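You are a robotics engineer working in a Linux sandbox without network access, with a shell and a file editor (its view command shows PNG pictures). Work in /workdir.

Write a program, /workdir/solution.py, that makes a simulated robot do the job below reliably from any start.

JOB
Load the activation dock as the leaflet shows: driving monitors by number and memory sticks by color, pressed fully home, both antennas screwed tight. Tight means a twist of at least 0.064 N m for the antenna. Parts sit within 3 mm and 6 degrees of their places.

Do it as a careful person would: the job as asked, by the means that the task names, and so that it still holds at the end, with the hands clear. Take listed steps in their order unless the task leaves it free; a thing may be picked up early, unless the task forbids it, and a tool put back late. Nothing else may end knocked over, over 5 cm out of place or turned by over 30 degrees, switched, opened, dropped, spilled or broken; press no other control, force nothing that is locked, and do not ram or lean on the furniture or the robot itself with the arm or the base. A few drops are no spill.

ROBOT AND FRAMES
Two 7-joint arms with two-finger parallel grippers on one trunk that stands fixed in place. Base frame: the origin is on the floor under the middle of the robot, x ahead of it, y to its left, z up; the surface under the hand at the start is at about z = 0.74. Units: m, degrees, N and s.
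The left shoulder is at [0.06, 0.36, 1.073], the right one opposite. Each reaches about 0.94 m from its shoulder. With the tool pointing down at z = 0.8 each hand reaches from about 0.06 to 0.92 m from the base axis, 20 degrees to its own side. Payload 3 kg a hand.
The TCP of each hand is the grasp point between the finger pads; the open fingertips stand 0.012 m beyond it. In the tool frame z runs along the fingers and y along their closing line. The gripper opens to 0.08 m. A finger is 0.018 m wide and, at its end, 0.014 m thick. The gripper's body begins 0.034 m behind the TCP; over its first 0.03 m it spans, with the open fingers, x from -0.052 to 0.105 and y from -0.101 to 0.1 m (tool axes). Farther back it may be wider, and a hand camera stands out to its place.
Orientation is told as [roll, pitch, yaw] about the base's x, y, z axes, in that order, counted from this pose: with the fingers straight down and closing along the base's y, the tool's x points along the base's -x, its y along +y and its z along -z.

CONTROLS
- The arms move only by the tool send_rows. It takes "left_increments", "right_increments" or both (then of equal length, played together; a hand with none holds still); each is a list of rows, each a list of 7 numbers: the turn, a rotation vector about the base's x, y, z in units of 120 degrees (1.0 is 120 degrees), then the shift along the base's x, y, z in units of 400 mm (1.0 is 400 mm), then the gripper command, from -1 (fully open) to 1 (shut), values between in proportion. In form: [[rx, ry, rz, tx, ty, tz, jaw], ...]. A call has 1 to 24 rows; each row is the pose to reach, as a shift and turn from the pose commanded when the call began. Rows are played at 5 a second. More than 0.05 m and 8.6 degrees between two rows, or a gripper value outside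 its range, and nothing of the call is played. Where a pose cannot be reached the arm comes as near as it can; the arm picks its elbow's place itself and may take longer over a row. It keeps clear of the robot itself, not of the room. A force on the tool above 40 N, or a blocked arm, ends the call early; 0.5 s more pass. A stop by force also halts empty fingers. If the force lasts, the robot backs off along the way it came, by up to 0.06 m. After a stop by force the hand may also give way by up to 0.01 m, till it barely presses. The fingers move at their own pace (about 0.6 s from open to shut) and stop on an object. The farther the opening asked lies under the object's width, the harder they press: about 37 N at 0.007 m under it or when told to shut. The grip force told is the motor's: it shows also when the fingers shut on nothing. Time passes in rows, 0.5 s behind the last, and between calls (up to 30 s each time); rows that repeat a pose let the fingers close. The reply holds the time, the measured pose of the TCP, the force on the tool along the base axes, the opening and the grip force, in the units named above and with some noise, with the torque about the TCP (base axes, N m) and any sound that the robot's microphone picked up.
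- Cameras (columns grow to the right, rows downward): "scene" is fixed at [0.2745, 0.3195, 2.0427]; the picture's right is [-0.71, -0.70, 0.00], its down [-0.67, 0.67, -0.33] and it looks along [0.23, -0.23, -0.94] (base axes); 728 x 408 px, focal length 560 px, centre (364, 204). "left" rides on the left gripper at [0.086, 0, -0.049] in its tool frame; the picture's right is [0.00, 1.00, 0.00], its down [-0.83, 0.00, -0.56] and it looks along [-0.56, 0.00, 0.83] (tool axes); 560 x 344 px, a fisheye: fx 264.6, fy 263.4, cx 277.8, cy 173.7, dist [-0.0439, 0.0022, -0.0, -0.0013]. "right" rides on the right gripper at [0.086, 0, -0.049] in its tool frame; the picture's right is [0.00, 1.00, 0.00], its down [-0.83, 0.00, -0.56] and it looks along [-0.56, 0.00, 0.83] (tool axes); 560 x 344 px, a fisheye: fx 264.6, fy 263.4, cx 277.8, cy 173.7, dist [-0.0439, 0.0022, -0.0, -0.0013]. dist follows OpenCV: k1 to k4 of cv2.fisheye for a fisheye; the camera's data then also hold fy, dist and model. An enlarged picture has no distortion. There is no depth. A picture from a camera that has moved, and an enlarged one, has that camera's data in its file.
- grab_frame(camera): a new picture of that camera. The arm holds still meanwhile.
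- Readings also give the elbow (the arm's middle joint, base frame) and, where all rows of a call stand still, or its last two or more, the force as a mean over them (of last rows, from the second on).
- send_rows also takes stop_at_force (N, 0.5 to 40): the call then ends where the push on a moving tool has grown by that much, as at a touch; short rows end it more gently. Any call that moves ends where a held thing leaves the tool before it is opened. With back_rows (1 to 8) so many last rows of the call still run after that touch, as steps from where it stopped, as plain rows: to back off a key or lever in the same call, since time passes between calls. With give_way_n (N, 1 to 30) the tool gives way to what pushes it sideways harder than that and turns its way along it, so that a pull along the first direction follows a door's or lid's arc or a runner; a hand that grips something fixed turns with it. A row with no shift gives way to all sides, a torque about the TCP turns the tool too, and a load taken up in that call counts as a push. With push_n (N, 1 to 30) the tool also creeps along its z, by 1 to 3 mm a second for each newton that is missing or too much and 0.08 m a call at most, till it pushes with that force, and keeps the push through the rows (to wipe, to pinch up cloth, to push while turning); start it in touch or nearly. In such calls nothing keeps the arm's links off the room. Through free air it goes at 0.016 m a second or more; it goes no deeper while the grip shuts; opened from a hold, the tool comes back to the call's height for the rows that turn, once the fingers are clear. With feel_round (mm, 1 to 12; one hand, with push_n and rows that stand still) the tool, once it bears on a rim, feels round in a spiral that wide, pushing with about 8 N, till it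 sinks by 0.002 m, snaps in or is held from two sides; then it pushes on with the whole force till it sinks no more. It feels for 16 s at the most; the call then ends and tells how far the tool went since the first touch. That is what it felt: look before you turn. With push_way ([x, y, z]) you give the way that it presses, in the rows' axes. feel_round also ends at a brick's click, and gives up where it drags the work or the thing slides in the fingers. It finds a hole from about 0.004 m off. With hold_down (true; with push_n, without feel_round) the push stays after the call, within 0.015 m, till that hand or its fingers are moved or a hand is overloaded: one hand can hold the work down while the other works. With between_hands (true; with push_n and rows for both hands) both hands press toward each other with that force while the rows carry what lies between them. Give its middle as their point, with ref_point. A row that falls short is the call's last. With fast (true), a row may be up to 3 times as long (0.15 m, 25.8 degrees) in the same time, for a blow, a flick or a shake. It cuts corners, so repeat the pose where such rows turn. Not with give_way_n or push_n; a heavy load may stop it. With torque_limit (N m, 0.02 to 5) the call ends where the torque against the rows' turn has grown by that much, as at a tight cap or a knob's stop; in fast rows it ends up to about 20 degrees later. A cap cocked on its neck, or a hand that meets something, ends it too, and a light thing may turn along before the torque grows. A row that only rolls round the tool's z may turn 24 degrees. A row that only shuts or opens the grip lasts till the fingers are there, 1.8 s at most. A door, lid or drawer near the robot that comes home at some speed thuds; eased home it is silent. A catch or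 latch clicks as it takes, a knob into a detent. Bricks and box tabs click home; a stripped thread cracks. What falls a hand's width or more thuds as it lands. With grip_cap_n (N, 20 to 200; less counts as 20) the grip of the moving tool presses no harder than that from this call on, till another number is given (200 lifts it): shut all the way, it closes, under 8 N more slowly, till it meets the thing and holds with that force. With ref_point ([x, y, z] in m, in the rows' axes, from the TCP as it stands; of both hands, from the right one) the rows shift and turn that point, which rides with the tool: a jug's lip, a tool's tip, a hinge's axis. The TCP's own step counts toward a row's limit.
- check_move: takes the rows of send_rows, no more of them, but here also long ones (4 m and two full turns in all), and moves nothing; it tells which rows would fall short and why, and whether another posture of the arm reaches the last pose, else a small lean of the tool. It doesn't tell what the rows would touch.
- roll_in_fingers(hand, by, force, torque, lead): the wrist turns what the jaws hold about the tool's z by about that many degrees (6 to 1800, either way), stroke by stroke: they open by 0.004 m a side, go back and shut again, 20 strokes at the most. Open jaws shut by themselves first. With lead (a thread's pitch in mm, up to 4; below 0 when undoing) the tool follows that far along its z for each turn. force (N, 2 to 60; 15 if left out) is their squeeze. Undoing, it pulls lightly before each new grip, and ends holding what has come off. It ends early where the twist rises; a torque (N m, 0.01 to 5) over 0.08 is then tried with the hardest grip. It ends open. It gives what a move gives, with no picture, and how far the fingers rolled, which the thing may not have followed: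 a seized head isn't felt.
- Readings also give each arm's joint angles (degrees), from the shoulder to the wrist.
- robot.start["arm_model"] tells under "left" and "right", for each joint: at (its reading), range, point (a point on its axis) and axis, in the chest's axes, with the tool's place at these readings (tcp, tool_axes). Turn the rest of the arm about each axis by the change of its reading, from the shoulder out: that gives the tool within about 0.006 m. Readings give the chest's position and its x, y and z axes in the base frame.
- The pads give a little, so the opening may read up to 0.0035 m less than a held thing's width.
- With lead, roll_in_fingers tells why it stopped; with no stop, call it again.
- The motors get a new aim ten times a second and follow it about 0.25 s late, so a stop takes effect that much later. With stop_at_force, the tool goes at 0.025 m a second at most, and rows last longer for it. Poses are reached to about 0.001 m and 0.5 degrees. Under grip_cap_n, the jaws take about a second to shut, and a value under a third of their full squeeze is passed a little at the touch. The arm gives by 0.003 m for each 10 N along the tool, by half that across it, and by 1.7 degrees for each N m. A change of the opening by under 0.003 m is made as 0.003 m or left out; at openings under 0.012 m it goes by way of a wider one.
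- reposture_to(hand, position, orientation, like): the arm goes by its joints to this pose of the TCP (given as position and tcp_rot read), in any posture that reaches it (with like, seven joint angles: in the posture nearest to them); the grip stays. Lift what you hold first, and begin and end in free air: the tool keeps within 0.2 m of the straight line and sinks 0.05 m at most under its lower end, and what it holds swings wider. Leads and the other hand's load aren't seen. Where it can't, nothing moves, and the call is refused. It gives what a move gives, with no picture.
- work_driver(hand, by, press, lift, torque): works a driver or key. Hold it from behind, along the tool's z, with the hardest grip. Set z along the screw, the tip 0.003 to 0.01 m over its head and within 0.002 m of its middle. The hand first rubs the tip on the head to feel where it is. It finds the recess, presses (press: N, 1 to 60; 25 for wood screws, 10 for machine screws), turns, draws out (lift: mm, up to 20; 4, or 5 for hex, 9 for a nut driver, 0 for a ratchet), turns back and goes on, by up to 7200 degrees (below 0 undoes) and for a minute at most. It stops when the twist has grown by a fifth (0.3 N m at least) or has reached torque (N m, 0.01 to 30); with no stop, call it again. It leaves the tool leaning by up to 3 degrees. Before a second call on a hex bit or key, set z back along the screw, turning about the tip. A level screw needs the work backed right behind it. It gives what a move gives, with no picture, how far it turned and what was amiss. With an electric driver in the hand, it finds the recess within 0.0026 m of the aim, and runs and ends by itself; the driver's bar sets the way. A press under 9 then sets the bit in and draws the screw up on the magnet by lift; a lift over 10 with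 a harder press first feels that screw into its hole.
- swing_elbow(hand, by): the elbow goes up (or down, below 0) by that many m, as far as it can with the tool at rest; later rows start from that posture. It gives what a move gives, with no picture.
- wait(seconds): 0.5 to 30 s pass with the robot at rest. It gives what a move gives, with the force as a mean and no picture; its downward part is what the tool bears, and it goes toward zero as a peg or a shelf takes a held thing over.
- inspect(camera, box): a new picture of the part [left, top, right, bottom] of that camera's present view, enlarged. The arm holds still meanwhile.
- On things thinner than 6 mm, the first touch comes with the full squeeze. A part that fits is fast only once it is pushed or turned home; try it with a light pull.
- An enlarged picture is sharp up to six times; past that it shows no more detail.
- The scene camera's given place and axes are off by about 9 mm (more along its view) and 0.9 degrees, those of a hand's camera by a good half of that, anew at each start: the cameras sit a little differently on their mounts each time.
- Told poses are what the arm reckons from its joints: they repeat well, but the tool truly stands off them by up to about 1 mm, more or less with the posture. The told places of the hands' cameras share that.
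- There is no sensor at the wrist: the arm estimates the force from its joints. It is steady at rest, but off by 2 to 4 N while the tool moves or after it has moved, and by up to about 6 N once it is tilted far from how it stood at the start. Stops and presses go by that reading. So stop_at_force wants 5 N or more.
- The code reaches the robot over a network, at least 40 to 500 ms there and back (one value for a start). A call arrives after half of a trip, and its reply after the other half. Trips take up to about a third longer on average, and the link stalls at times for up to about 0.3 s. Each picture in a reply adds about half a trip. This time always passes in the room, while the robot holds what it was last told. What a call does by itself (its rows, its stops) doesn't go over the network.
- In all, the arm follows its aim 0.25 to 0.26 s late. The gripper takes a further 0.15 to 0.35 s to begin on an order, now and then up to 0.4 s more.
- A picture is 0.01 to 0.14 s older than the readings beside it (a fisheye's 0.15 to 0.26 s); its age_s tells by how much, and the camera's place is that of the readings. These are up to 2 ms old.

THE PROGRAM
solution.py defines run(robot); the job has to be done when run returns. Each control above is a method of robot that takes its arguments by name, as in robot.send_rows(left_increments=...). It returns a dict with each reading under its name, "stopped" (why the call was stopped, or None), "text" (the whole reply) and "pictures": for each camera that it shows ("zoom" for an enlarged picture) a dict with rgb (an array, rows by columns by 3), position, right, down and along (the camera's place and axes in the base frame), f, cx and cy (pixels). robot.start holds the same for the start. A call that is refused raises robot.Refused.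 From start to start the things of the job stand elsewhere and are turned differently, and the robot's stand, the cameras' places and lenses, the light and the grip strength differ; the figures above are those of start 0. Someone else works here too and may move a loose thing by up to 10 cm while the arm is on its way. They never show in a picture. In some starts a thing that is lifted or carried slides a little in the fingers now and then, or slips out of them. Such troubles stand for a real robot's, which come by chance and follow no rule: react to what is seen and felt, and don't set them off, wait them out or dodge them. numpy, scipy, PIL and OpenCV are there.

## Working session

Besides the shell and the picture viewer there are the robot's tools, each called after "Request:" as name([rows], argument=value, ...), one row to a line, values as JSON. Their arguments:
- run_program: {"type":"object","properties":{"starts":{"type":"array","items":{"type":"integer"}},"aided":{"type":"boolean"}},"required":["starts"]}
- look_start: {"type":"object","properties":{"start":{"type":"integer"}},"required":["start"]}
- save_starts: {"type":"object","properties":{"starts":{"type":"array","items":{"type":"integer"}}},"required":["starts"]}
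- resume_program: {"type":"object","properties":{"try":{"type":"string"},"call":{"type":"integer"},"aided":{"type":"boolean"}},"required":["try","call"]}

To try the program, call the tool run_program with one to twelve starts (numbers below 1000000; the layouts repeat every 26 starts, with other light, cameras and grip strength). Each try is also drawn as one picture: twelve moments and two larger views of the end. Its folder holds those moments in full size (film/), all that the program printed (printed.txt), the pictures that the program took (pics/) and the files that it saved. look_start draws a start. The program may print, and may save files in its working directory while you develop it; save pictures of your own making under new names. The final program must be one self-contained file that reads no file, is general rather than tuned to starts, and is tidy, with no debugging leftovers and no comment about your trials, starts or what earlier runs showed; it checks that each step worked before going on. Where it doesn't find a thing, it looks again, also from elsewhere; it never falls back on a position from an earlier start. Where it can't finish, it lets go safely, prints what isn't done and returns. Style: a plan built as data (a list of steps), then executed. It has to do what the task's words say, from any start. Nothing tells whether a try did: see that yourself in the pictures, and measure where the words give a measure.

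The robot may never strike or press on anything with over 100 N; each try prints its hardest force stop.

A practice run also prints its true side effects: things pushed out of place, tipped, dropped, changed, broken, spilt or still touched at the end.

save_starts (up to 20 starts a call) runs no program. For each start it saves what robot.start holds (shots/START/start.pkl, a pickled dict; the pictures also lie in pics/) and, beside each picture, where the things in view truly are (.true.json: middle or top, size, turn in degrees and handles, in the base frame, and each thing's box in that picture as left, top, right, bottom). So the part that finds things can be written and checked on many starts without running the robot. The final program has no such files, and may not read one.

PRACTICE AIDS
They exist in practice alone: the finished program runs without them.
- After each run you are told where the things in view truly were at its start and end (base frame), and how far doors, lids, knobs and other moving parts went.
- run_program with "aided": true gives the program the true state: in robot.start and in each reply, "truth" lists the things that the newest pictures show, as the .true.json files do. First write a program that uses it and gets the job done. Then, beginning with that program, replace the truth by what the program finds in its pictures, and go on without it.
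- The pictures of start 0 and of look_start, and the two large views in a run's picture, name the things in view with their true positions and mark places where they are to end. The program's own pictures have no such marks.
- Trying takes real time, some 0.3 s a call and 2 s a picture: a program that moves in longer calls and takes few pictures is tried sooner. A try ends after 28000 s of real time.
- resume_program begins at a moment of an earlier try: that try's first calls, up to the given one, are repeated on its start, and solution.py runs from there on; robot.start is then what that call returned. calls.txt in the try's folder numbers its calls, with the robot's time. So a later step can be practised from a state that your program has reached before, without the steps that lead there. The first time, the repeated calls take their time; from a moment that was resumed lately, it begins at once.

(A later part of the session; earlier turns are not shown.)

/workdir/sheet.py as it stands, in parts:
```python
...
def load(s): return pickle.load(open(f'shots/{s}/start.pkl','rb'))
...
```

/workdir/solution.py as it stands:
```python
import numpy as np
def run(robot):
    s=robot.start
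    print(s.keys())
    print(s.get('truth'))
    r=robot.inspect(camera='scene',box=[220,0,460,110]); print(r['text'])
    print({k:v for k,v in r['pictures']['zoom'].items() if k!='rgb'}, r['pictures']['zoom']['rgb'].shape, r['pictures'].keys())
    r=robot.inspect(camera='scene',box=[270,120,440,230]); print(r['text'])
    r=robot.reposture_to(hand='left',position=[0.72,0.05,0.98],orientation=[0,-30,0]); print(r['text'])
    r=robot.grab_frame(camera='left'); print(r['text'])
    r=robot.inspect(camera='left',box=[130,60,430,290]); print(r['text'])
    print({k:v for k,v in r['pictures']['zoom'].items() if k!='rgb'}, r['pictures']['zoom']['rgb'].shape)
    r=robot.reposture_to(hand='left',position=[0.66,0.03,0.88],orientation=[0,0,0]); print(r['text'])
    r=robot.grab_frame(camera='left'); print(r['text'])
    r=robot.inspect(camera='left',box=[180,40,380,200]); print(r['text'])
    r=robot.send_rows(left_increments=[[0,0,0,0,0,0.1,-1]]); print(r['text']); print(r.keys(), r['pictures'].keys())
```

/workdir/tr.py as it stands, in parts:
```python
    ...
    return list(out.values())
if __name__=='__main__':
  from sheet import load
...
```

```bash
cd /workdir; ls -R runs/004_start3; cat runs/004_start3/calls.txt; head -c 3000 runs/004_start3/printed.txt
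```

```text
runs/004_start3:
calls.txt
film
film.png
pics
printed.txt
solution.py

runs/004_start3/film:
00_0s.png
01_0s.png
02_0s.png
03_6s.png
04_6s.png
05_6s.png
06_6s.png
07_6s.png
08_6s.png
09_6s.png
10_6s.png
11_6s.png

runs/004_start3/pics:
000_left.json
000_left.png
000_right.json
000_right.png
000_scene.json
000_scene.png
001_zoom.json
001_zoom.png
002_zoom.json
002_zoom.png
004_left.json
004_left.png
005_zoom.json
005_zoom.png
007_left.json
007_left.png
008_zoom.json
008_zoom.png
1 0.1 s inspect
2 0.4 s inspect
3 2.4 s reposture_to
4 2.6 s grab_frame
5 2.9 s inspect
6 4.4 s reposture_to
7 4.6 s grab_frame
8 4.9 s inspect
9 5.8 s send_rows
dict_keys(['stopped', 'text', 'time_s', 'left_position', 'left_tcp_rot', 'left_ft_force', 'left_moment', 'left_width', 'left_grasp_force', 'left_joint angles', 'left_elbow', 'right_position', 'right_tcp_rot', 'right_ft_force', 'right_moment', 'right_width', 'right_grasp_force', 'right_joint angles', 'right_elbow', 'chest position', 'chest axes', 'truth', 'pictures', 'arm_model'])
[{'name': 'driving monitor', 'centre': [0.649, -0.072, 0.752], 'size': [0.046, 0.024, 0.04], 'yaw': -158.0, 'tilt': 90, 'foot_top_z': [0.74, 0.764]}, {'name': 'driving monitor', 'centre': [0.841, 0.273, 0.768], 'size': [0.046, 0.024, 0.04], 'yaw': 86.0, 'tilt': 0, 'foot_top_z': [0.748, 0.788]}, {'name': 'driving monitor', 'centre': [0.88, -0.127, 0.752], 'size': [0.046, 0.024, 0.04], 'yaw': -166.0, 'tilt': 90, 'foot_top_z': [0.74, 0.764]}, {'name': 'driving monitor', 'centre': [0.591, 0.263, 0.752], 'size': [0.046, 0.024, 0.04], 'yaw': -43.0, 'tilt': 90, 'foot_top_z': [0.74, 0.764]}, {'name': 'driving monitor', 'centre': [0.776, 0.278, 0.768], 'size': [0.046, 0.024, 0.04], 'yaw': -94.0, 'tilt': 0, 'foot_top_z': [0.748, 0.788]}, {'name': 'driving monitor',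 'centre': [0.702, -0.187, 0.768], 'size': [0.046, 0.024, 0.04], 'yaw': -119.0, 'tilt': 0, 'foot_top_z': [0.748, 0.788]}, {'name': 'memory stick', 'centre': [0.644, -0.218, 0.773], 'size': [0.019, 0.009, 0.05], 'yaw': -119.0, 'tilt': 0, 'foot_top_z': [0.748, 0.798]}, {'name': 'memory stick', 'centre': [0.745, 0.335, 0.773], 'size': [0.019, 0.009, 0.05], 'yaw': -94.0, 'tilt': 0, 'foot_top_z': [0.748, 0.798]}, {'name': 'antenna', 'centre': [0.705, -0.252, 0.778], 'size': [0.013, 0.013, 0.062], 'yaw': -119.0, 'tilt': 0, 'foot_top_z': [0.747, 0.809]}, {'name': 'antenna', 'centre': [0.815, 0.33, 0.778], 'size': [0.013, 0.013, 0.062], 'yaw': -94.0, 'tilt': 0, 'foot_top_z': [0.747, 0.809]}, {'name': 'plug-in holder', 'centre': [0.691, -0.206, 0.75], 'size': [0.106, 0.18, 0.02], 'yaw': -119.0, 'tilt': 0, 'foot_top_z': [0.74, 0.76]}, {'name': 'display sign', 'centre': [0.66, -0.445, 0.76], 'size': [0.11, 0.014, 0.04], 'yaw': -96.0, 'tilt': 0, 'foot_top_z': [0.74, 0.78]}, {'name': 'umbrella canopy', 'centre': [0.81, -0.43, 0.768], 'size': [0.164, 0.164, 0.057], 'yaw': -90.0, 'tilt': 0, 'foot_top_z': [0.74, 0.797]}, {'name': 'foot ring', 'centre': [0.62, -0.585, 0.745], 'size': [0.03, 0.03, 0.01], 'yaw': -90.0, 'tilt': 0, 'foot_top_z': [0.74, 0.75]}, {'name': 'plug-in holder', 'centre': [0.778, 0.299, 0.75], 'size': [0.106, 0.18, 0.02], 'yaw': -94.0, 'tilt': 0, 'foot_top_z': [0.74, 0.76]}]
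3.03 times; it has an f, cx and cy of its own
{'position': array([0.5769, 0.0213, 1.7437]), 'right': array([ 0.0051, -1.    ,  0.    ]), 'down': array([-0.994 , -0.0051, -0.1088]), 'along': array([ 1.088e-01,  6.000e-04, -9.941e-01]), 'f': 1337.9, 'cx': 436.8, 'cy': 618.8, 'age_s': 0.044} (408, 728, 3) dict_keys(['zoom'])
3.71 times; it has an f, cx and cy of its own
time_s: 2.4
left_position: [0.7201, 0.0493, 0.9797]
left_tcp_rot: [0.0, -30.0, -
```

View /workdir/runs/004_start3/film.png

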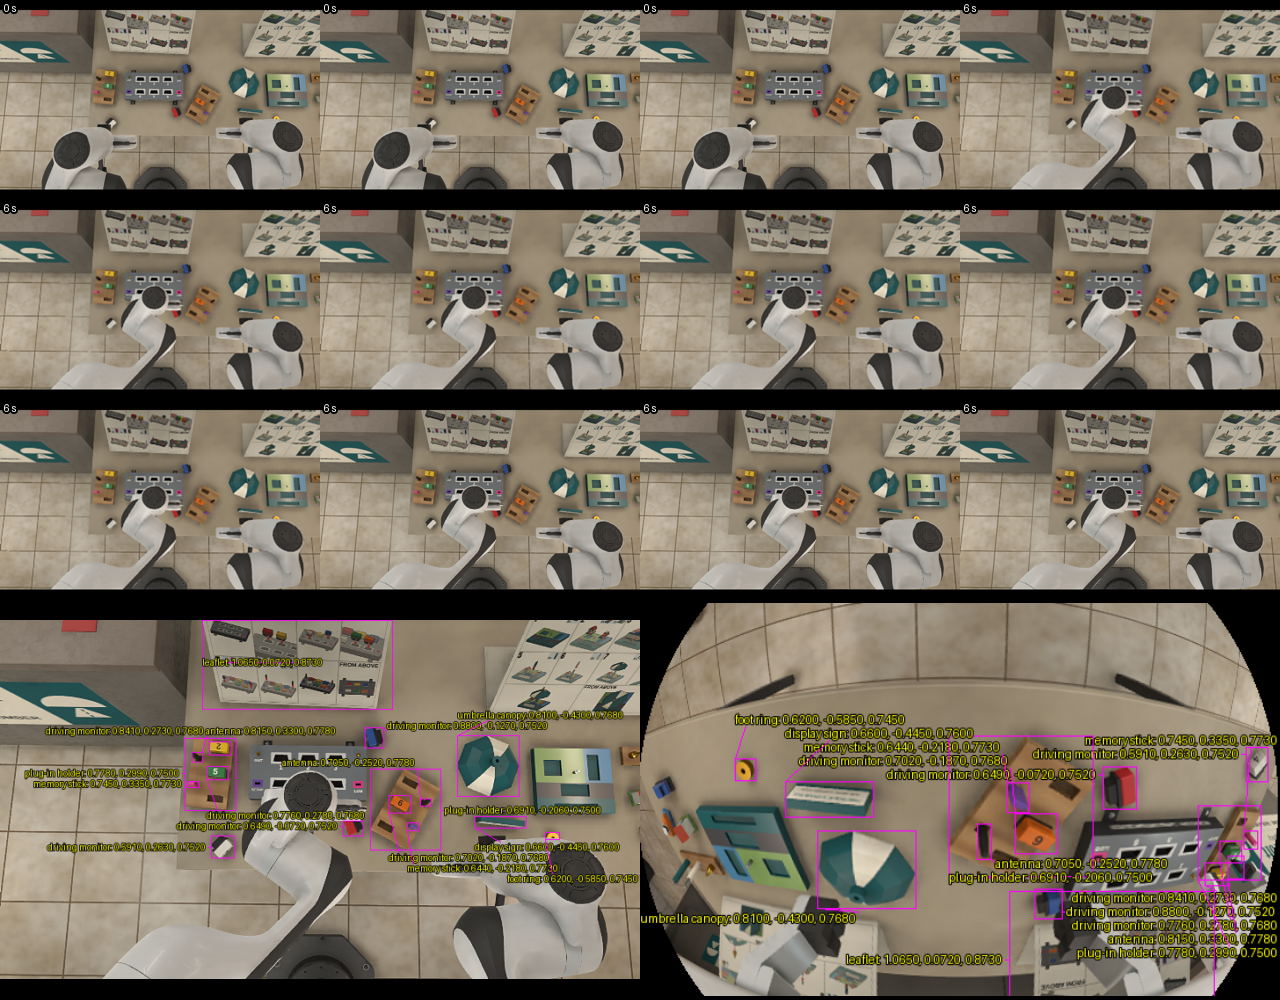

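```bash
cd /workdir; cat > mont.py <<'E'
import sys,cv2,numpy as np
def mont(ims,cols,scale=1.0,labels=None):
    ims=[cv2.resize(i,None,fx=scale,fy=scale,interpolation=cv2.INTER_AREA if scale<1 else cv2.INTER_CUBIC) if scale!=1 else i.copy() for i in ims]
    h=max(i.shape[0] for i in ims); w=max(i.shape[1] for i in ims)
    rows=(len(ims)+cols-1)//cols
    o=np.zeros((rows*h,cols*w,3),np.uint8)
    for k,i in enumerate(ims):
        if labels: cv2.putText(i,labels[k],(3,14),0,0.45,(0,255,255),1)
        o[k//cols*h:k//cols*h+i.shape[0],k%cols*w:k%cols*w+i.shape[1]]=i
    return o
if __name__=='__main__':
    out=sys.argv[1]; cols=int(sys.argv[2]); sc=float(sys.argv[3]); fs=sys.argv[4:]
    cv2.imwrite(out,mont([cv2.imread(f) for f in fs],cols,sc,[f.split('/')[-1][:-4] for f in fs]))
E
P=runs/004_start3/pics; python3 mont.py v/a.png 2 1 $P/001_zoom.png $P/002_zoom.png $P/005_zoom.png $P/008_zoom.png $P/004_left.png $P/007_left.png
```

```text
(no output)
```

View /workdir/v/a.png

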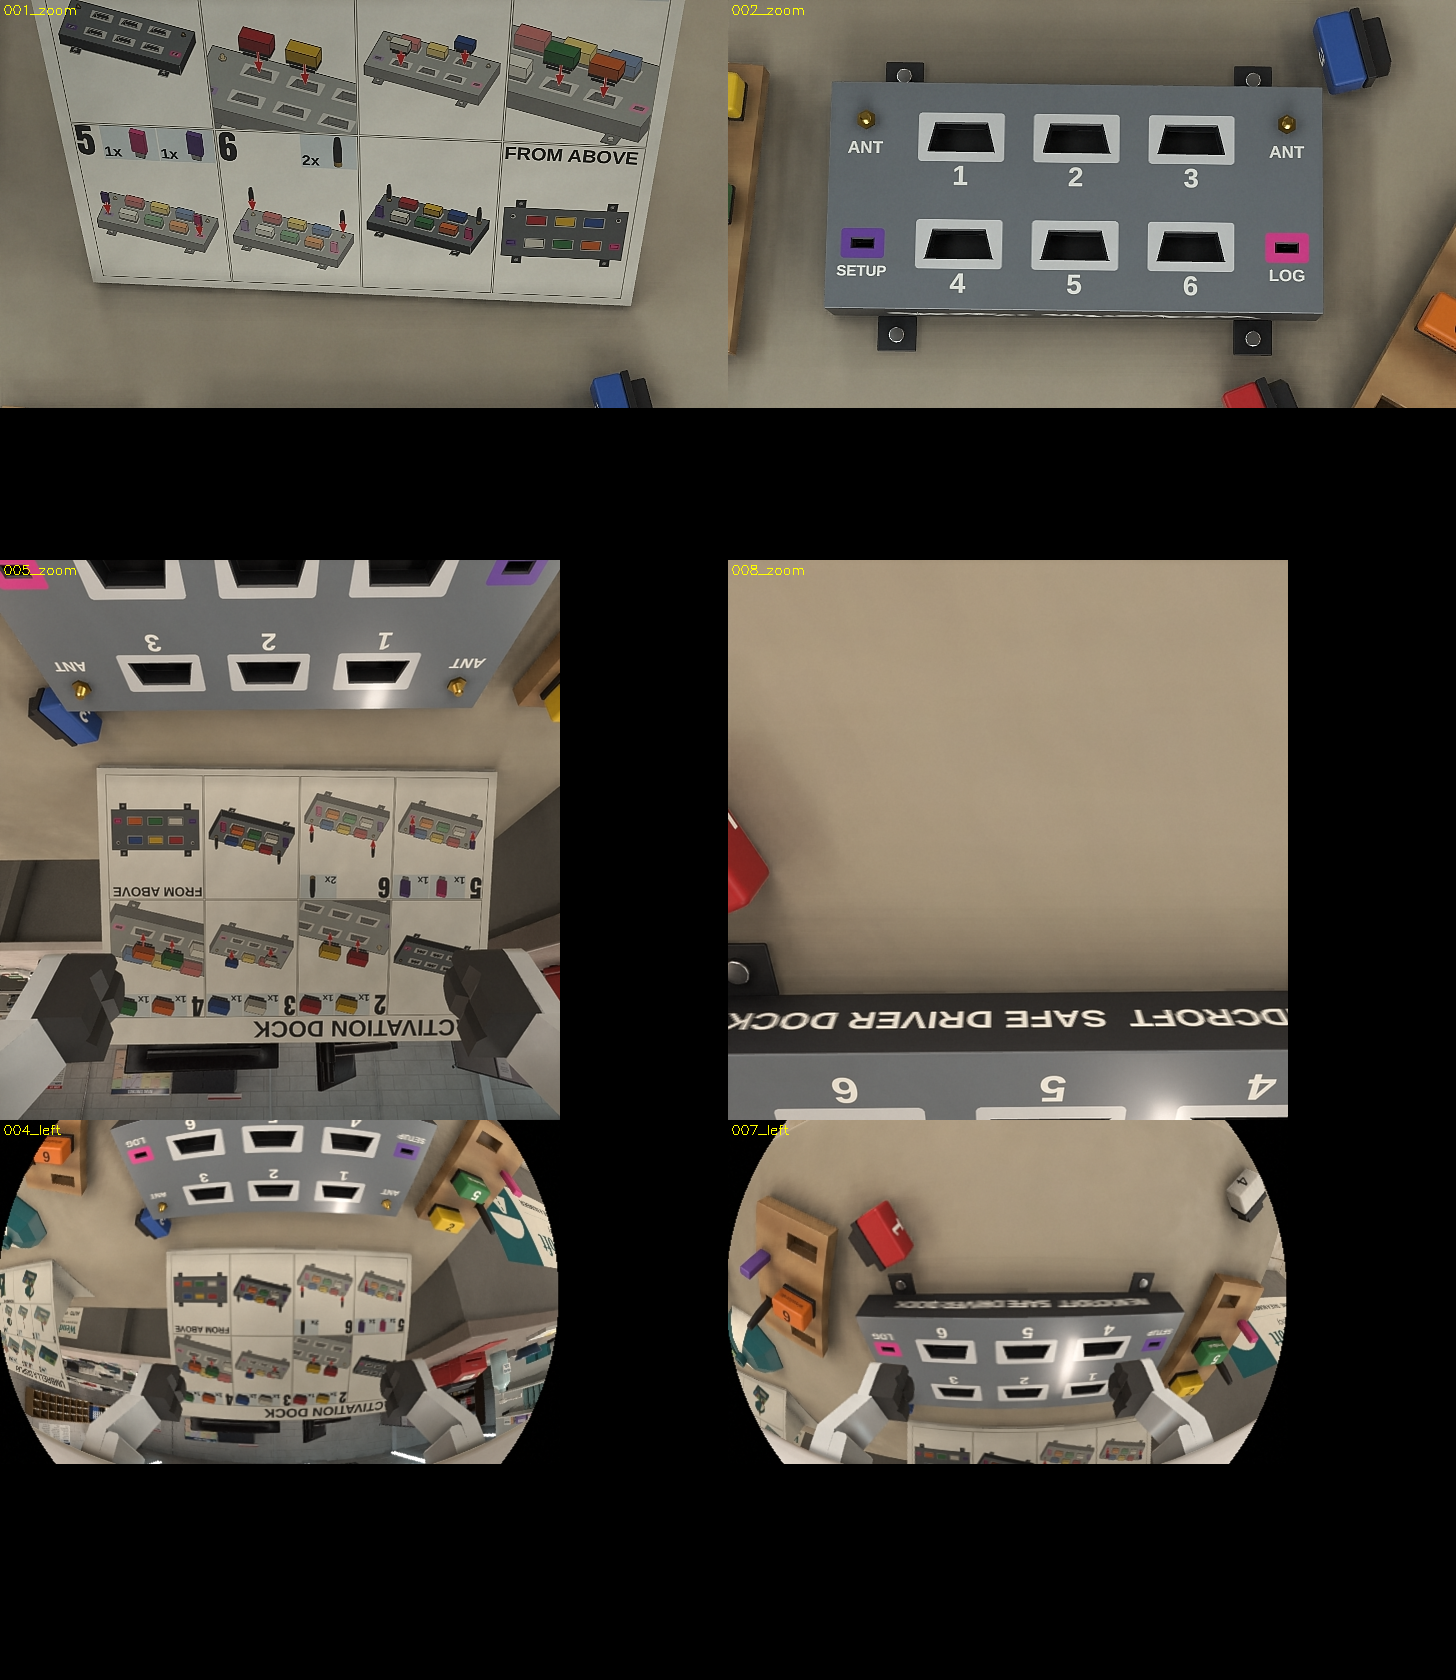

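```bash
cd /workdir; cat > lib0.py <<'E'
import numpy as np, cv2, pickle, os
from scipy.spatial.transform import Rotation as Rot
R0=np.diag([-1.,1,-1])
def rpy2R(rpy): return Rot.from_euler('xyz',rpy,degrees=True).as_matrix()@R0
def R2rpy(R): return Rot.from_matrix(R@R0).as_euler('xyz',degrees=True)
CAMP=np.array([0.086,0,-0.049]); CAMA=np.array([-0.562,0,0.827])
class Dev:
    def __init__(s,robot):
        s.r=robot; s.last=robot.start; s.log=[]
    def pose(s,h): return np.array(s.last[h+'_position']),rpy2R(s.last[h+'_tcp_rot'])
    def call(s,name,**k):
        s.last=getattr(s.r,name)(**k); return s.last
    def move(s,h,p,R,jaw=-1,step=0.04,**k):
        while True:
            p0,Ra=s.pose(h)
            d=np.array(p)-p0; w=Rot.from_matrix(R@Ra.T).as_rotvec()
            n=max(1,int(np.ceil(max(np.linalg.norm(d)/step,np.degrees(np.linalg.norm(w))/8))))
            m=min(n,24)
            rows=[list(np.degrees(w)*(i/n)/120)+list(d*(i/n)/0.4)+[jaw] for i in range(1,m+1)]
            s.call('send_rows',**{h+'_increments':rows},**k)
            if s.last['stopped']: print('STOP',s.last['stopped']); break
            if m==n: break
        return s.last
    def view(s,h,target,dist,yaw,pitch,roll=0,jaw=-1):
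        R=rpy2R([roll,pitch,yaw]); p=np.array(target)-R@CAMA*dist-R@CAMP
        s.move(h,p,R,jaw); s.call('wait',seconds=0.5)
    def shot(s,h,box=None,tag=''):
        r=s.call('inspect',camera=h,box=box) if box else s.call('grab_frame',camera=h)
        pic=r['pictures']['zoom' if box else h]
        s.log.append(dict(tag=tag,hand=h,box=box,pic=pic,rd={k:v for k,v in r.items() if k not in('pictures',)}))
        return pic
    def zoom(s,h,half,c=(278,174),tag=''):
        return s.shot(h,[c[0]-half,c[1]-half,c[0]+half,c[1]+half],tag)
    def save(s,name='log.pkl'): pickle.dump(s.log,open(name,'wb'))
E
cat > body.py <<'E'
def run(robot):
    print(os.getcwd(), os.listdir('.'), os.path.exists('/workdir/lib0.py'))
    D=Dev(robot)
    red=[0.649,-0.072,0.752]
    D.move('right',[0.5,-0.45,1.05],rpy2R([0,0,0]))
    for yaw,pitch in [(0,30),(-70,10),(-120,10),(20,10),(110,10)]:
        D.view('left',red,0.19,yaw,pitch); D.zoom('left',46,tag='red')
    D.move('left',[0.65,0.2,1.0],rpy2R([0,0,0]))
    for yaw,pitch in [(0,30),(0,0),(90,0)]:
        D.view('left',[0.778,0.299,0.77],0.23,yaw,pitch); D.zoom('left',130,tag='holder')
    D.view('left',[0.815,0.33,0.785],0.19,0,-10); D.zoom('left',50,tag='ant')
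    D.view('left',[0.745,0.335,0.785],0.19,0,-10); D.zoom('left',46,tag='stick')
    D.move('left',[0.6,0.15,1.0],rpy2R([0,0,0]))
    D.move('right',[0.6,-0.15,1.0],rpy2R([0,0,0]))
    D.view('left',[0.6,-0.15,1.05],0.33,-90,-50); D.shot('left'); D.zoom('left',130,tag='hand')
    D.move('right',[0.6,-0.15,1.0],rpy2R([0,0,90])); D.zoom('left',130,tag='hand')
    D.save()
E
cat lib0.py body.py > solution.py
```

```text
(no output)
```

Request:
run_program(starts=[3], aided=true)

```text
start 3: the program crashed; ended at 6 s after 4 calls; force stops 0; side effects: none; picture: runs/005_start3/film.png
truly, at the start (base frame, m): driving monitor middle [0.649, -0.072, 0.752], turned -158.0 degrees; driving monitor middle [0.841, 0.273, 0.768], turned 86.0 degrees; driving monitor middle [0.88, -0.127, 0.752], turned -166.0 degrees; driving monitor middle [0.591, 0.263, 0.752], turned -43.0 degrees; driving monitor middle [0.776, 0.278, 0.768], turned -94.0 degrees; driving monitor middle [0.702, -0.187, 0.768], turned -119.0 degrees; memory stick middle [0.644, -0.218, 0.773], turned -119.0 degrees; memory stick middle [0.745, 0.335, 0.773], turned -94.0 degrees; antenna middle [0.705, -0.252, 0.778], turned -119.0 degrees; antenna middle [0.815, 0.33, 0.778], turned -94.0 degrees; plug-in holder middle [0.691, -0.206, 0.75], turned -119.0 degrees; display sign middle [0.66, -0.445, 0.76], turned -96.0 degrees; umbrella canopy middle [0.81, -0.43, 0.768], turned -90.0 degrees; foot ring middle [0.62, -0.585, 0.745], turned -90.0 degrees; plug-in holder middle [0.778, 0.299, 0.75], turned -94.0 degrees
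truly, at the end (base frame, m): driving monitor middle [0.649, -0.072, 0.752], turned -158.0 degrees; driving monitor middle [0.841, 0.273, 0.768], turned 86.0 degrees; driving monitor middle [0.88, -0.127, 0.752], turned -166.0 degrees; driving monitor middle [0.591, 0.263, 0.752], turned -43.0 degrees; driving monitor middle [0.776, 0.278, 0.768], turned -94.0 degrees; driving monitor middle [0.702, -0.187, 0.768], turned -119.0 degrees; memory stick middle [0.644, -0.218, 0.773], turned -119.0 degrees; memory stick middle [0.745, 0.335, 0.773], turned -94.0 degrees; antenna middle [0.705, -0.252, 0.778], turned -119.0 degrees; antenna middle [0.815, 0.33, 0.778], turned -94.0 degrees; plug-in holder middle [0.691, -0.206, 0.75], turned -119.0 degrees; display sign middle [0.66, -0.445, 0.76], turned -96.0 degrees; foot ring middle [0.62, -0.585, 0.745], turned -90.0 degrees; plug-in holder middle [0.778, 0.299, 0.75], turned -94.0 degrees; leaflet middle [1.065, 0.072, 0.873], turned -92.0 degrees; umbrella canopy middle [0.81, -0.43, 0.768], turned -90.0 degrees
/workdir/runs/005_start3 ['.link', 'solution.py', 'printed.txt', 'pics'] True
Traceback (most recent call last):
  File "solution.py", line 41, in run
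    D.view('left',red,0.19,yaw,pitch); D.zoom('left',46,tag='red')
    ~~~~~~^^^^^^^^^^^^^^^^^^^^^^^^^^^
  File "solution.py", line 26, in view
    s.move(h,p,R,jaw); s.call('wait',seconds=0.5)
    ~~~~~~^^^^^^^^^^^
  File "solution.py", line 15, in move
    p0,Ra=s.pose(h)
          ~~~~~~^^^
  File "solution.py", line 10, in pose
    def pose(s,h): return np.array(s.last[h+'_position']),rpy2R(s.last[h+'_tcp_rot'])
                                   ~~~~~~^^^^^^^^^^^^^^^
KeyError: 'left_position'
```

```bash
cd /workdir; sed -i 's/s.last=getattr(s.r,name)(\*\*k); return s.last/s.last={**s.last,**getattr(s.r,name)(**k)}; return s.last/' lib0.py; cat lib0.py body.py > solution.py
```

```text
(no output)
```

Request:
run_program(starts=[3])

```text
start 3: the program ran to its end; ended at 62 s after 40 calls; force stops 0; side effects: none; picture: runs/006_start3/film.png
truly, at the start (base frame, m): driving monitor middle [0.649, -0.072, 0.752], turned -158.0 degrees; driving monitor middle [0.841, 0.273, 0.768], turned 86.0 degrees; driving monitor middle [0.88, -0.127, 0.752], turned -166.0 degrees; driving monitor middle [0.591, 0.263, 0.752], turned -43.0 degrees; driving monitor middle [0.776, 0.278, 0.768], turned -94.0 degrees; driving monitor middle [0.702, -0.187, 0.768], turned -119.0 degrees; memory stick middle [0.644, -0.218, 0.773], turned -119.0 degrees; memory stick middle [0.745, 0.335, 0.773], turned -94.0 degrees; antenna middle [0.705, -0.252, 0.778], turned -119.0 degrees; antenna middle [0.815, 0.33, 0.778], turned -94.0 degrees; plug-in holder middle [0.691, -0.206, 0.75], turned -119.0 degrees; display sign middle [0.66, -0.445, 0.76], turned -96.0 degrees; umbrella canopy middle [0.81, -0.43, 0.768], turned -90.0 degrees; foot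 ring middle [0.62, -0.585, 0.745], turned -90.0 degrees; plug-in holder middle [0.778, 0.299, 0.75], turned -94.0 degrees
truly, at the end (base frame, m): driving monitor middle [0.649, -0.072, 0.752], turned -158.0 degrees; driving monitor middle [0.841, 0.273, 0.768], turned 86.0 degrees; driving monitor middle [0.88, -0.127, 0.752], turned -166.0 degrees; driving monitor middle [0.591, 0.263, 0.752], turned -43.0 degrees; driving monitor middle [0.776, 0.278, 0.768], turned -94.0 degrees; driving monitor middle [0.702, -0.187, 0.768], turned -119.0 degrees; memory stick middle [0.644, -0.218, 0.773], turned -119.0 degrees; memory stick middle [0.745, 0.335, 0.773], turned -94.0 degrees; antenna middle [0.705, -0.252, 0.778], turned -119.0 degrees; antenna middle [0.815, 0.33, 0.778], turned -94.0 degrees; plug-in holder middle [0.691, -0.206, 0.75], turned -119.0 degrees; display sign middle [0.66, -0.445, 0.76], turned -96.0 degrees; umbrella canopy middle [0.81, -0.43, 0.768], turned -90.0 degrees
/workdir/runs/006_start3 ['.link', 'solution.py', 'printed.txt', 'pics'] True
```

```bash
cd /workdir; P=runs/006_start3/pics; ls $P | grep png | tr '\n' ' '; python3 mont.py v/a.png 3 0.9 $(ls $P/*zoom.png | head -6); python3 mont.py v/b.png 3 0.9 $(ls $P/*zoom.png | tail -6)
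```

```text
000_left.png 000_right.png 000_scene.png 005_zoom.png 008_zoom.png 012_zoom.png 016_zoom.png 020_zoom.png 025_zoom.png 028_zoom.png 032_zoom.png 036_zoom.png 039_zoom.png 046_left.png 047_zoom.png 049_zoom.png 
```

View /workdir/v/a.png

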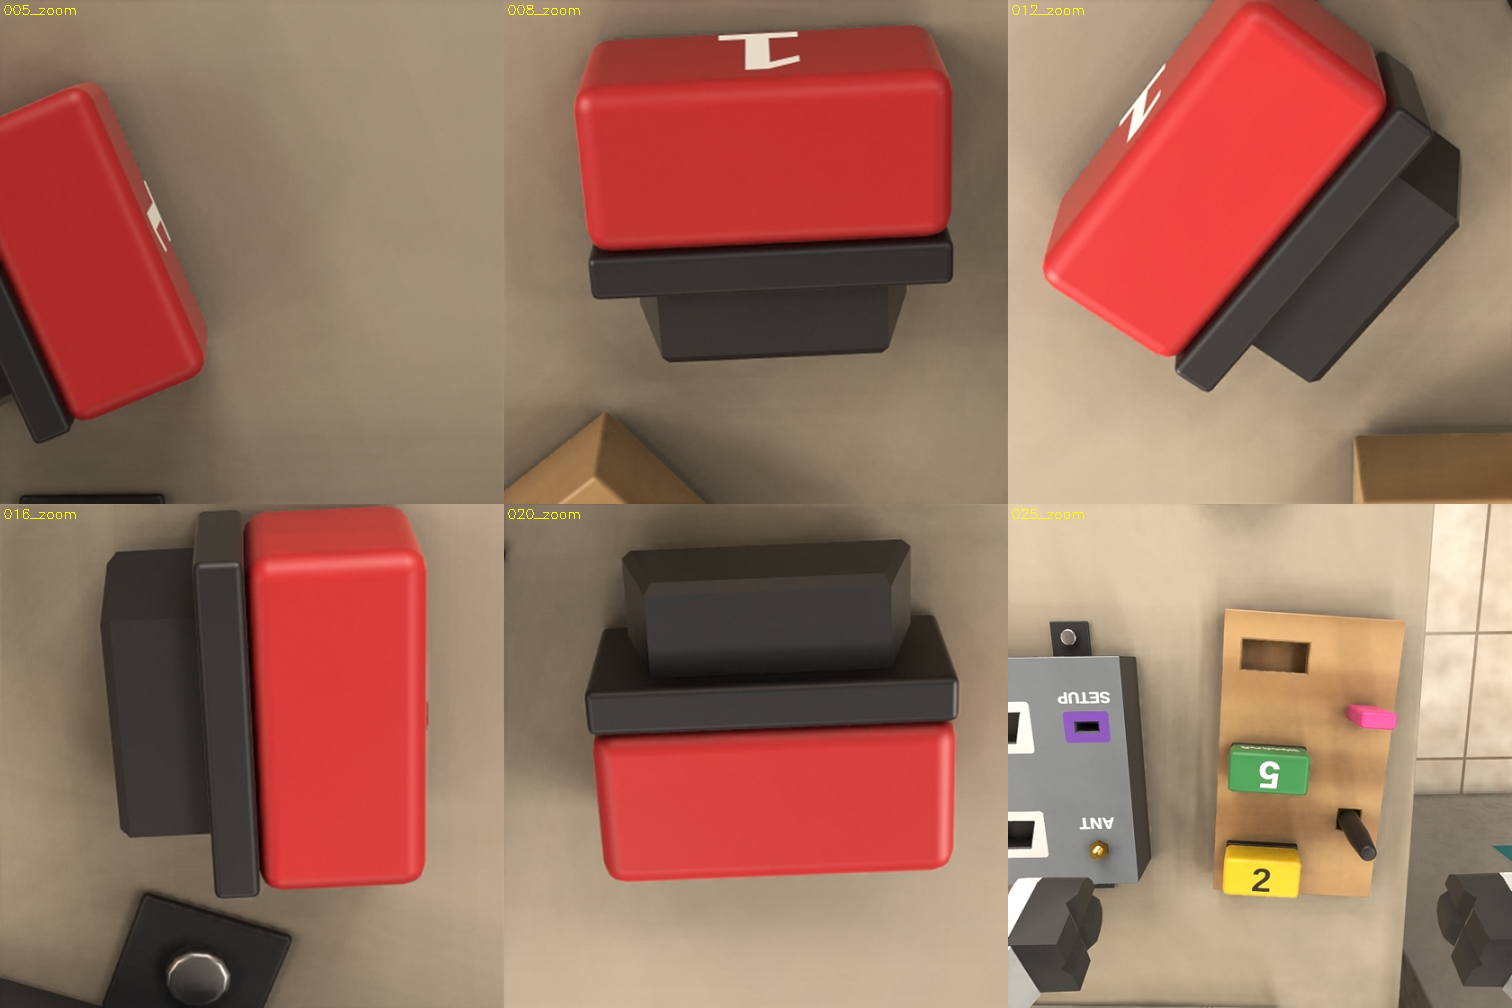

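View /workdir/v/b.png

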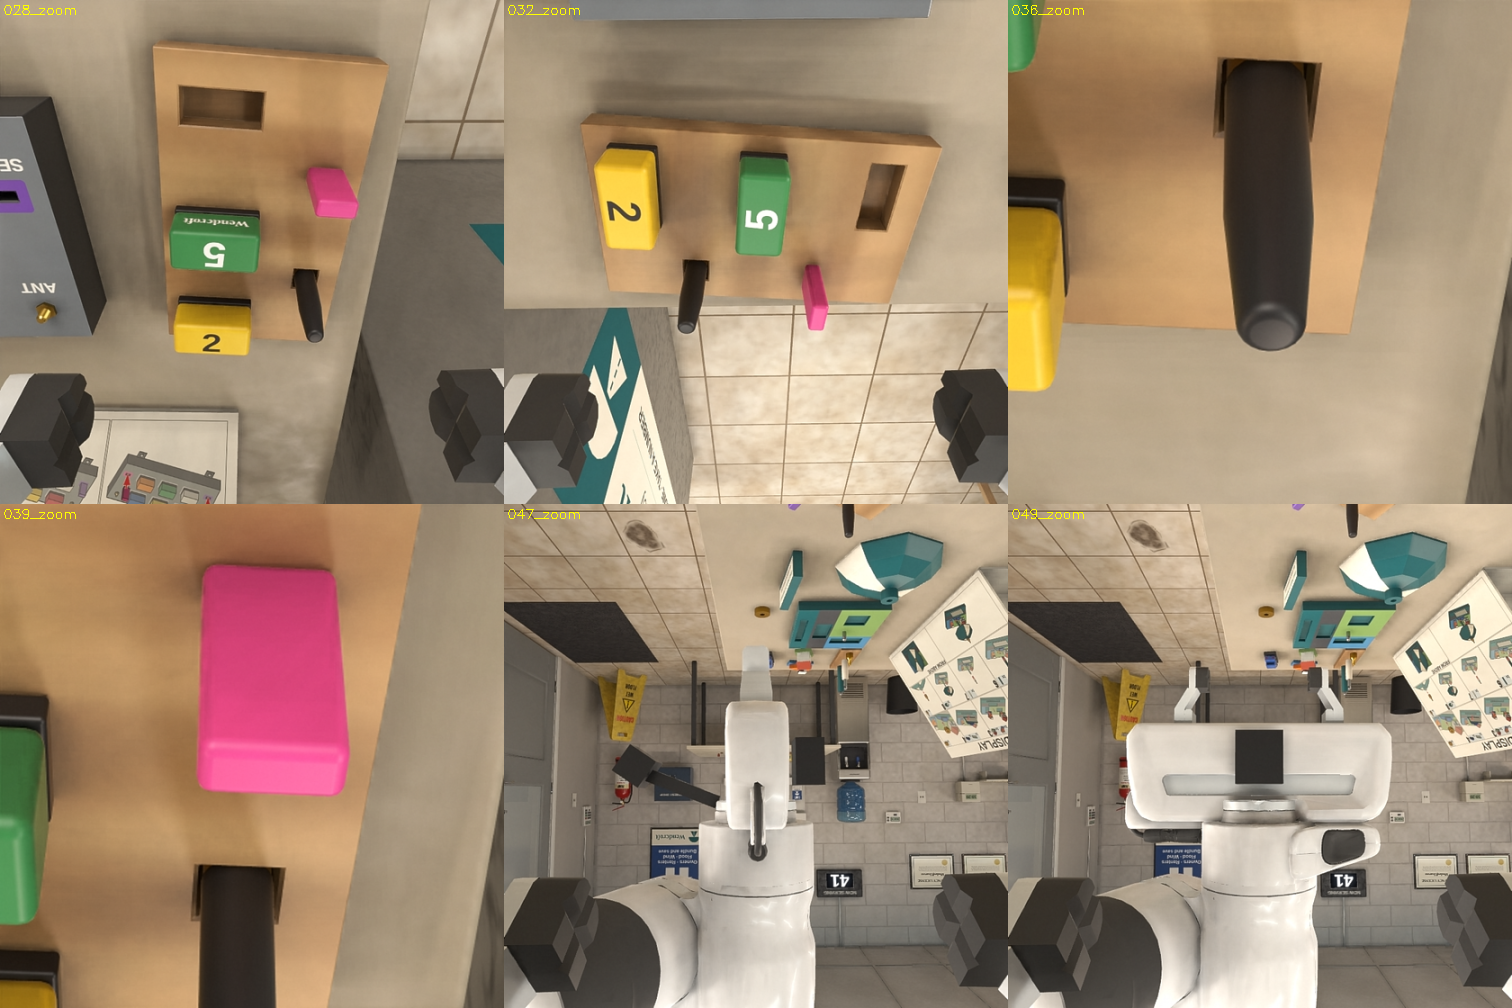

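```bash
cd /workdir; cat > dv.py <<'E'
import numpy as np, cv2, pickle
from lib0 import *
def axes(pic): return np.array([pic['right'],pic['down'],pic['along']],float)
def proj(pic,P):
    c=(np.asarray(P,float)-pic['position'])@axes(pic).T
    return np.stack([pic['f']*c[...,0]/c[...,2]+pic['cx'],pic['f']*c[...,1]/c[...,2]+pic['cy']],-1)
def rect(pic,o,ex,ey,w,h,res):
    u=np.arange(-w/2,w/2,res); v=np.arange(-h/2,h/2,res)
    P=np.array(o)+u[None,:,None]*np.array(ex)+v[:,None,None]*np.array(ey)
    q=proj(pic,P).astype(np.float32)
    return cv2.remap(pic['rgb'][:,:,::-1],q[...,0],q[...,1],cv2.INTER_CUBIC)
def grid(im,w,h,res,step=0.01,lab=2):
    im=im.copy(); ov=im.copy()
    for k in range(-40,41):
        x=int(round((k*step+w/2)/res)); y=int(round((k*step+h/2)/res))
        c=(0,0,255) if k==0 else (255,255,0)
        cv2.line(ov,(x,0),(x,im.shape[0]),c,1); cv2.line(ov,(0,y),(im.shape[1],y),c,1)
    im=cv2.addWeighted(im,0.7,ov,0.3,0)
    for k in range(-40,41,lab):
        x=int(round((k*step+w/2)/res)); y=int(round((k*step+h/2)/res))
        cv2.putText(im,'%g'%(k*step*1000),(x-8,12),0,0.35,(0,255,255),1); cv2.putText(im,'%g'%(k*step*1000),(0,y+4),0,0.35,(0,255,255),1)
    return im
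E
python3 -c "
from dv import *
L=pickle.load(open('runs/006_start3/log.pkl','rb'))
for l in L:
    r=l['rd']; p=l['pic']; R=rpy2R(r['left_tcp_rot'])
    print(l['tag'],r['left_position'],r['left_tcp_rot'],r['left_joint angles'],np.round(R.T@(p['position']-r['left_position']),4),np.round(R.T@p['along'],4),p['f'],p['cx'],p['cy'])
ims=[]
for l,ax in ((L[-2],0),(L[-1],1)):
    r=l['rd']; R=rpy2R(r['right_tcp_rot'])
    ims.append(grid(rect(l['pic'],np.array(r['right_position']),R[:,ax],R[:,2],0.26,0.3,0.0004),0.26,0.3,0.0004)[:480])
cv2.imwrite('v/a.png',np.hstack(ims))
"; cat runs/006_start3/printed.txt
```

```text
red [0.6638, -0.0367, 0.885] [-0.1, 26.0, 0.0] [26.4, 71.5, 10.0, 29.7, 3.9, 101.4, 31.5] [ 0.0861  0.0002 -0.0491] [-5.631e-01 -7.000e-04  8.264e-01] 1566.0 278.6 277.8
red [0.6482, -0.0707, 0.8624] [-0.1, 10.2, -70.2] [28.9, 52.9, 13.1, 68.0, -16.9, 69.6, -25.2] [ 0.0866  0.     -0.0494] [-0.5636  0.0012  0.826 ] 1566.0 278.6 277.8
red [0.6499, -0.0704, 0.8619] [0.2, 9.7, -119.7] [24.2, 49.0, 19.0, 78.0, -28.2, 59.1, -67.0] [ 0.0862 -0.0004 -0.0491] [-5.624e-01  7.000e-04  8.269e-01] 1566.0 278.6 277.8
red [0.6474, -0.0729, 0.8622] [0.2, 10.0, 19.9] [32.0, 50.1, 3.8, 72.5, 5.7, 63.5, 51.6] [ 0.0861  0.0005 -0.0493] [-0.5636 -0.0014  0.8261] 1566.0 278.6 277.8
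red [0.6493, -0.0733, 0.8621] [-0.2, 10.1, 110.1] [67.5, 52.0, -41.3, 86.8, 49.3, 50.6, 118.9] [ 0.0856  0.     -0.0491] [-5.605e-01  2.000e-04  8.281e-01] 1566.0 278.6 277.8
holder [0.7711, 0.2735, 0.9359] [0.2, 22.4, -0.2] [14.0, 70.1, -29.0, 26.8, 27.5, 108.6, 1.1] [ 0.0863  0.0006 -0.0492] [-0.5632 -0.0016  0.8263] 457.7 279.4 279.0
holder [0.7351, 0.2985, 0.9114] [-0.1, 0.1, 0.2] [42.4, 42.7, -45.4, 94.6, 34.9, 57.9, -14.5] [ 0.0861  0.0002 -0.0493] [-5.628e-01 -4.000e-04  8.266e-01] 457.7 279.4 279.0
holder [0.778, 0.2569, 0.9109] [0.2, -0.2, 90.0] [45.5, 57.0, -55.2, 78.8, 47.4, 68.8, 75.8] [ 0.0855  0.0003 -0.0493] [-5.608e-01 -3.000e-04  8.280e-01] 457.7 279.4 279.0
ant [0.7757, 0.3303, 0.8877] [0.0, -9.8, 0.0] [37.6, 46.7, -42.4, 93.3, 41.1, 45.5, -20.6] [ 0.0862  0.0005 -0.0492] [-5.632e-01 -4.000e-04  8.263e-01] 1434.5 278.8 278.3
stick [0.7064, 0.3345, 0.8877] [-0.1, -10.0, -0.1] [44.3, 36.3, -44.2, 111.3, 40.3, 37.3, -23.5] [ 0.0862  0.0005 -0.0493] [-5.631e-01 -1.000e-04  8.264e-01] 1566.0 278.6 277.8
 [0.5999, 0.0855, 1.1171] [-0.3, -49.9, -89.3] [66.8, 4.7, -52.2, 116.3, 61.5, 62.5, -105.9] [ 0.0862  0.0001 -0.0498] [-0.5636 -0.      0.826 ] 264.6 277.8 173.7
hand [0.5999, 0.0855, 1.1171] [-0.3, -49.9, -89.3] [66.8, 4.7, -52.2, 116.3, 61.5, 62.5, -105.9] [ 0.0861  0.0001 -0.0498] [-0.5637 -0.      0.826 ] 457.7 279.4 279.0
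hand [0.6, 0.0856, 1.1171] [-0.3, -49.9, -89.3] [66.7, 4.7, -52.2, 116.3, 61.4, 62.5, -105.9] [ 0.0861 -0.0001 -0.0498] [-0.5637 -0.      0.826 ] 457.7 279.4 279.0
/workdir/runs/006_start3 ['.link', 'solution.py', 'printed.txt', 'pics'] True
```

View /workdir/v/a.png

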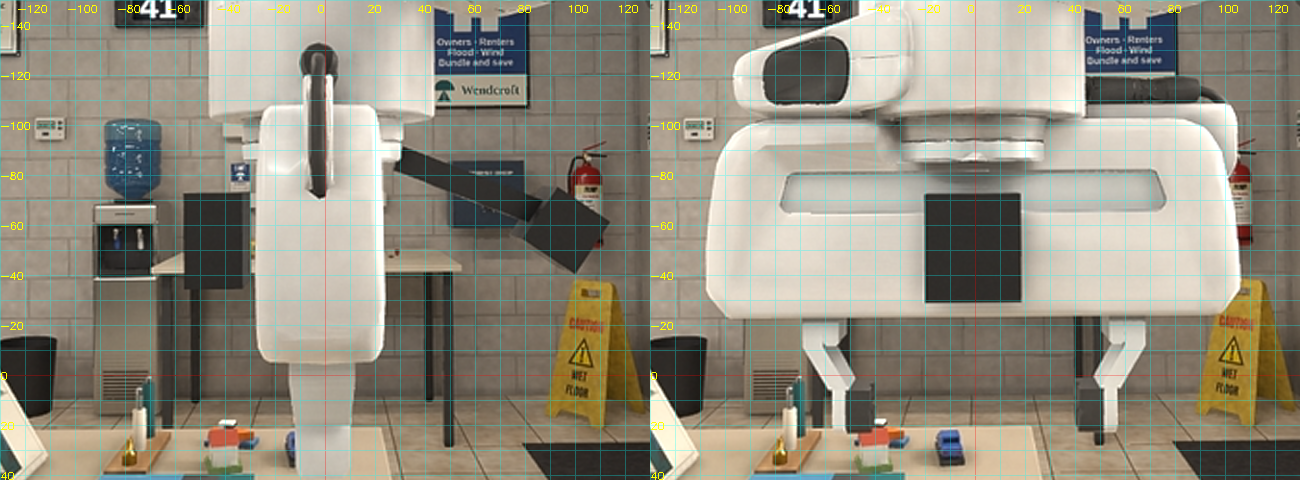

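```bash
cd /workdir; cat > body.py <<'E'
import time
def run(robot):
    D=Dev(robot); t=time.time()
    c=np.array([0.60,0.10,0.776])
    D.move('right',[0.45,-0.45,1.05],rpy2R([0,0,0]))
    for yaw,pitch,d in [(0,25,0.26),(0,0,0.26),(-60,10,0.28),(-120,15,0.28),(-180,20,0.26),(-90,30,0.28),(60,10,0.28)]:
        D.view('left',c,d,yaw,pitch); D.zoom('left',135,tag='dock')
    for off,tag in [((-0.03,0.125,0),'port'),((0.04,0.13,0),'stud'),((-0.03,0.07,0),'sock')]:
        for yaw,pitch in [(0,28),(-170,5)]:
            D.view('left',c+off,0.16,yaw,pitch); D.zoom('left',46,tag=tag)
    D.move('left',[0.5,0.1,0.90],rpy2R([0,0,0]))
    for jaw in (-1,0,0.5,1):
        D.move('left',[0.5,0.1,0.90],rpy2R([0,0,0]),jaw); D.call('wait',seconds=1); D.zoom('left',135 if jaw<0 else 70,c=(278,209 if jaw<0 else 274),tag='fing')
    print(robot.check_move(left_increments=[[0,0,0,0.3,0,0,-1],[0,0,0,0.9,-0.5,0,-1],[0,0,0,0.95,-0.5,0,-1]]))
    print(robot.check_move(left_increments=[[0,0,0.8,0.3,0,0,-1],[0,0,1.5,0.3,0,0,-1]]))
    print(robot.check_move(left_increments=[[0,0,0,0.3,0,0,-1]]))
    D.save(); print(time.time()-t)
E
cat lib0.py body.py > solution.py
```

```text
(no output)
```

Request:
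run_program(starts=[5], aided=true)

```text
start 5: the program ran to its end; ended at 87 s after 56 calls; force stops 0; side effects: none; picture: runs/007_start5/film.png
truly, at the start (base frame, m): driving monitor middle [0.484, -0.14, 0.752], turned 87.0 degrees; driving monitor middle [0.714, 0.273, 0.768], turned 64.0 degrees; driving monitor middle [0.75, -0.094, 0.752], turned -85.0 degrees; driving monitor middle [0.516, 0.336, 0.752], turned 83.0 degrees; driving monitor middle [0.655, 0.301, 0.768], turned -116.0 degrees; driving monitor middle [0.638, -0.094, 0.768], turned -86.0 degrees; memory stick middle [0.607, -0.152, 0.773], turned -86.0 degrees; memory stick middle [0.648, 0.366, 0.773], turned -116.0 degrees; antenna middle [0.677, -0.147, 0.778], turned -86.0 degrees; antenna middle [0.711, 0.335, 0.778], turned -116.0 degrees; display sign middle [0.51, -0.395, 0.76], turned -96.0 degrees; plug-in holder middle [0.639, -0.116, 0.75], turned -86.0 degrees; umbrella canopy middle [0.66, -0.38, 0.768], turned -90.0 degrees; plug-in holder middle [0.665, 0.321, 0.75], turned -116.0 degrees; foot ring middle [0.47, -0.535, 0.745], turned -90.0 degrees
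truly, at the end (base frame, m): driving monitor middle [0.484, -0.14, 0.752], turned 87.0 degrees; driving monitor middle [0.714, 0.273, 0.768], turned 64.0 degrees; driving monitor middle [0.75, -0.094, 0.752], turned -85.0 degrees; driving monitor middle [0.516, 0.336, 0.752], turned 83.0 degrees; driving monitor middle [0.655, 0.301, 0.768], turned -116.0 degrees; driving monitor middle [0.638, -0.094, 0.768], turned -86.0 degrees; memory stick middle [0.607, -0.152, 0.773], turned -86.0 degrees; memory stick middle [0.648, 0.366, 0.773], turned -116.0 degrees; antenna middle [0.677, -0.147, 0.778], turned -86.0 degrees; antenna middle [0.711, 0.335, 0.778], turned -116.0 degrees; plug-in holder middle [0.639, -0.116, 0.75], turned -86.0 degrees; display sign middle [0.51, -0.395, 0.76], turned -96.0 degrees; plug-in holder middle [0.665, 0.321, 0.75], turned -116.0 degrees; foot ring middle [0.47, -0.535, 0.745], turned -90.0 degrees; umbrella canopy middle [0.66, -0.38, 0.768], turned -90.0 degrees; display base middle [0.62, -0.595, 0.759], turned -90.0 degrees
yaw': -90.0, 'tilt': 0, 'foot_top_z': [0.74, 0.779]}], 'pictures': {}}
{'stopped': None, 'text': 'every row is in reach', 'every row is in reach': '', 'truth': [{'name': 'driving monitor', 'centre': [0.484, -0.14, 0.752], 'size': [0.046, 0.024, 0.04], 'yaw': 87.0, 'tilt': 90, 'foot_top_z': [0.74, 0.764]}, {'name': 'driving monitor', 'centre': [0.714, 0.273, 0.768], 'size': [0.046, 0.024, 0.04], 'yaw': 64.0, 'tilt': 0, 'foot_top_z': [0.748, 0.788]}, {'name': 'driving monitor', 'centre': [0.75, -0.094, 0.752], 'size': [0.046, 0.024, 0.04], 'yaw': -85.0, 'tilt': 90, 'foot_top_z': [0.74, 0.764]}, {'name': 'driving monitor', 'centre': [0.516, 0.336, 0.752], 'size': [0.046, 0.024, 0.04], 'yaw': 83.0, 'tilt': 90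, 'foot_top_z': [0.74, 0.764]}, {'name': 'driving monitor', 'centre': [0.655, 0.301, 0.768], 'size': [0.046, 0.024, 0.04], 'yaw': -116.0, 'tilt': 0, 'foot_top_z': [0.748, 0.788]}, {'name': 'driving monitor', 'centre': [0.638, -0.094, 0.768], 'size': [0.046, 0.024, 0.04], 'yaw': -86.0, 'tilt': 0, 'foot_top_z': [0.748, 0.788]}, {'name': 'memory stick', 'centre': [0.607, -0.152, 0.773], 'size': [0.019, 0.009, 0.05], 'yaw': -86.0, 'tilt': 0, 'foot_top_z': [0.748, 0.798]}, {'name': 'memory stick', 'centre': [0.648, 0.366, 0.773], 'size': [0.019, 0.009, 0.05], 'yaw': -116.0, 'tilt': 0, 'foot_top_z': [0.748, 0.798]}, {'name': 'antenna', 'centre': [0.677, -0.147, 0.778], 'size': [0.013, 0.013, 0.062], 'yaw': -86.0, 'tilt': 0, 'foot_top_z': [0.747, 0.809]}, {'name': 'antenna', 'centre': [0.711, 0.335, 0.778], 'size': [0.013, 0.013, 0.062], 'yaw': -116.0, 'tilt': 0, 'foot_top_z': [0.747, 0.809]}, {'name': 'plug-in holder', 'centre': [0.639, -0.116, 0.75], 'size': [0.106, 0.18, 0.02], 'yaw': -86.0, 'tilt': 0, 'foot_top_z': [0.74, 0.76]}, {'name': 'display sign', 'centre': [0.51, -0.395, 0.76], 'size': [0.11, 0.014, 0.04], 'yaw': -96.0, 'tilt': 0, 'foot_top_z': [0.74, 0.78]}, {'name': 'plug-in holder', 'centre': [0.665, 0.321, 0.75], 'size': [0.106, 0.18, 0.02], 'yaw': -116.0, 'tilt': 0, 'foot_top_z': [0.74, 0.76]}, {'name': 'foot ring', 'centre': [0.47, -0.535, 0.745], 'size': [0.03, 0.03, 0.01], 'yaw': -90.0, 'tilt': 0, 'foot_top_z': [0.74, 0.75]}, {'name': 'umbrella canopy', 'centre': [0.66, -0.38, 0.768], 'size': [0.164, 0.164, 0.057], 'yaw': -90.0, 'tilt': 0, 'foot_top_z': [0.74, 0.797]}, {'name': 'display base', 'centre': [0.62, -0.595, 0.759], 'size': [0.2, 0.17, 0.039], 'yaw': -90.0, 'tilt': 0, 'foot_top_z': [0.74, 0.779]}], 'pictures': {}}
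189.14680552482605
```

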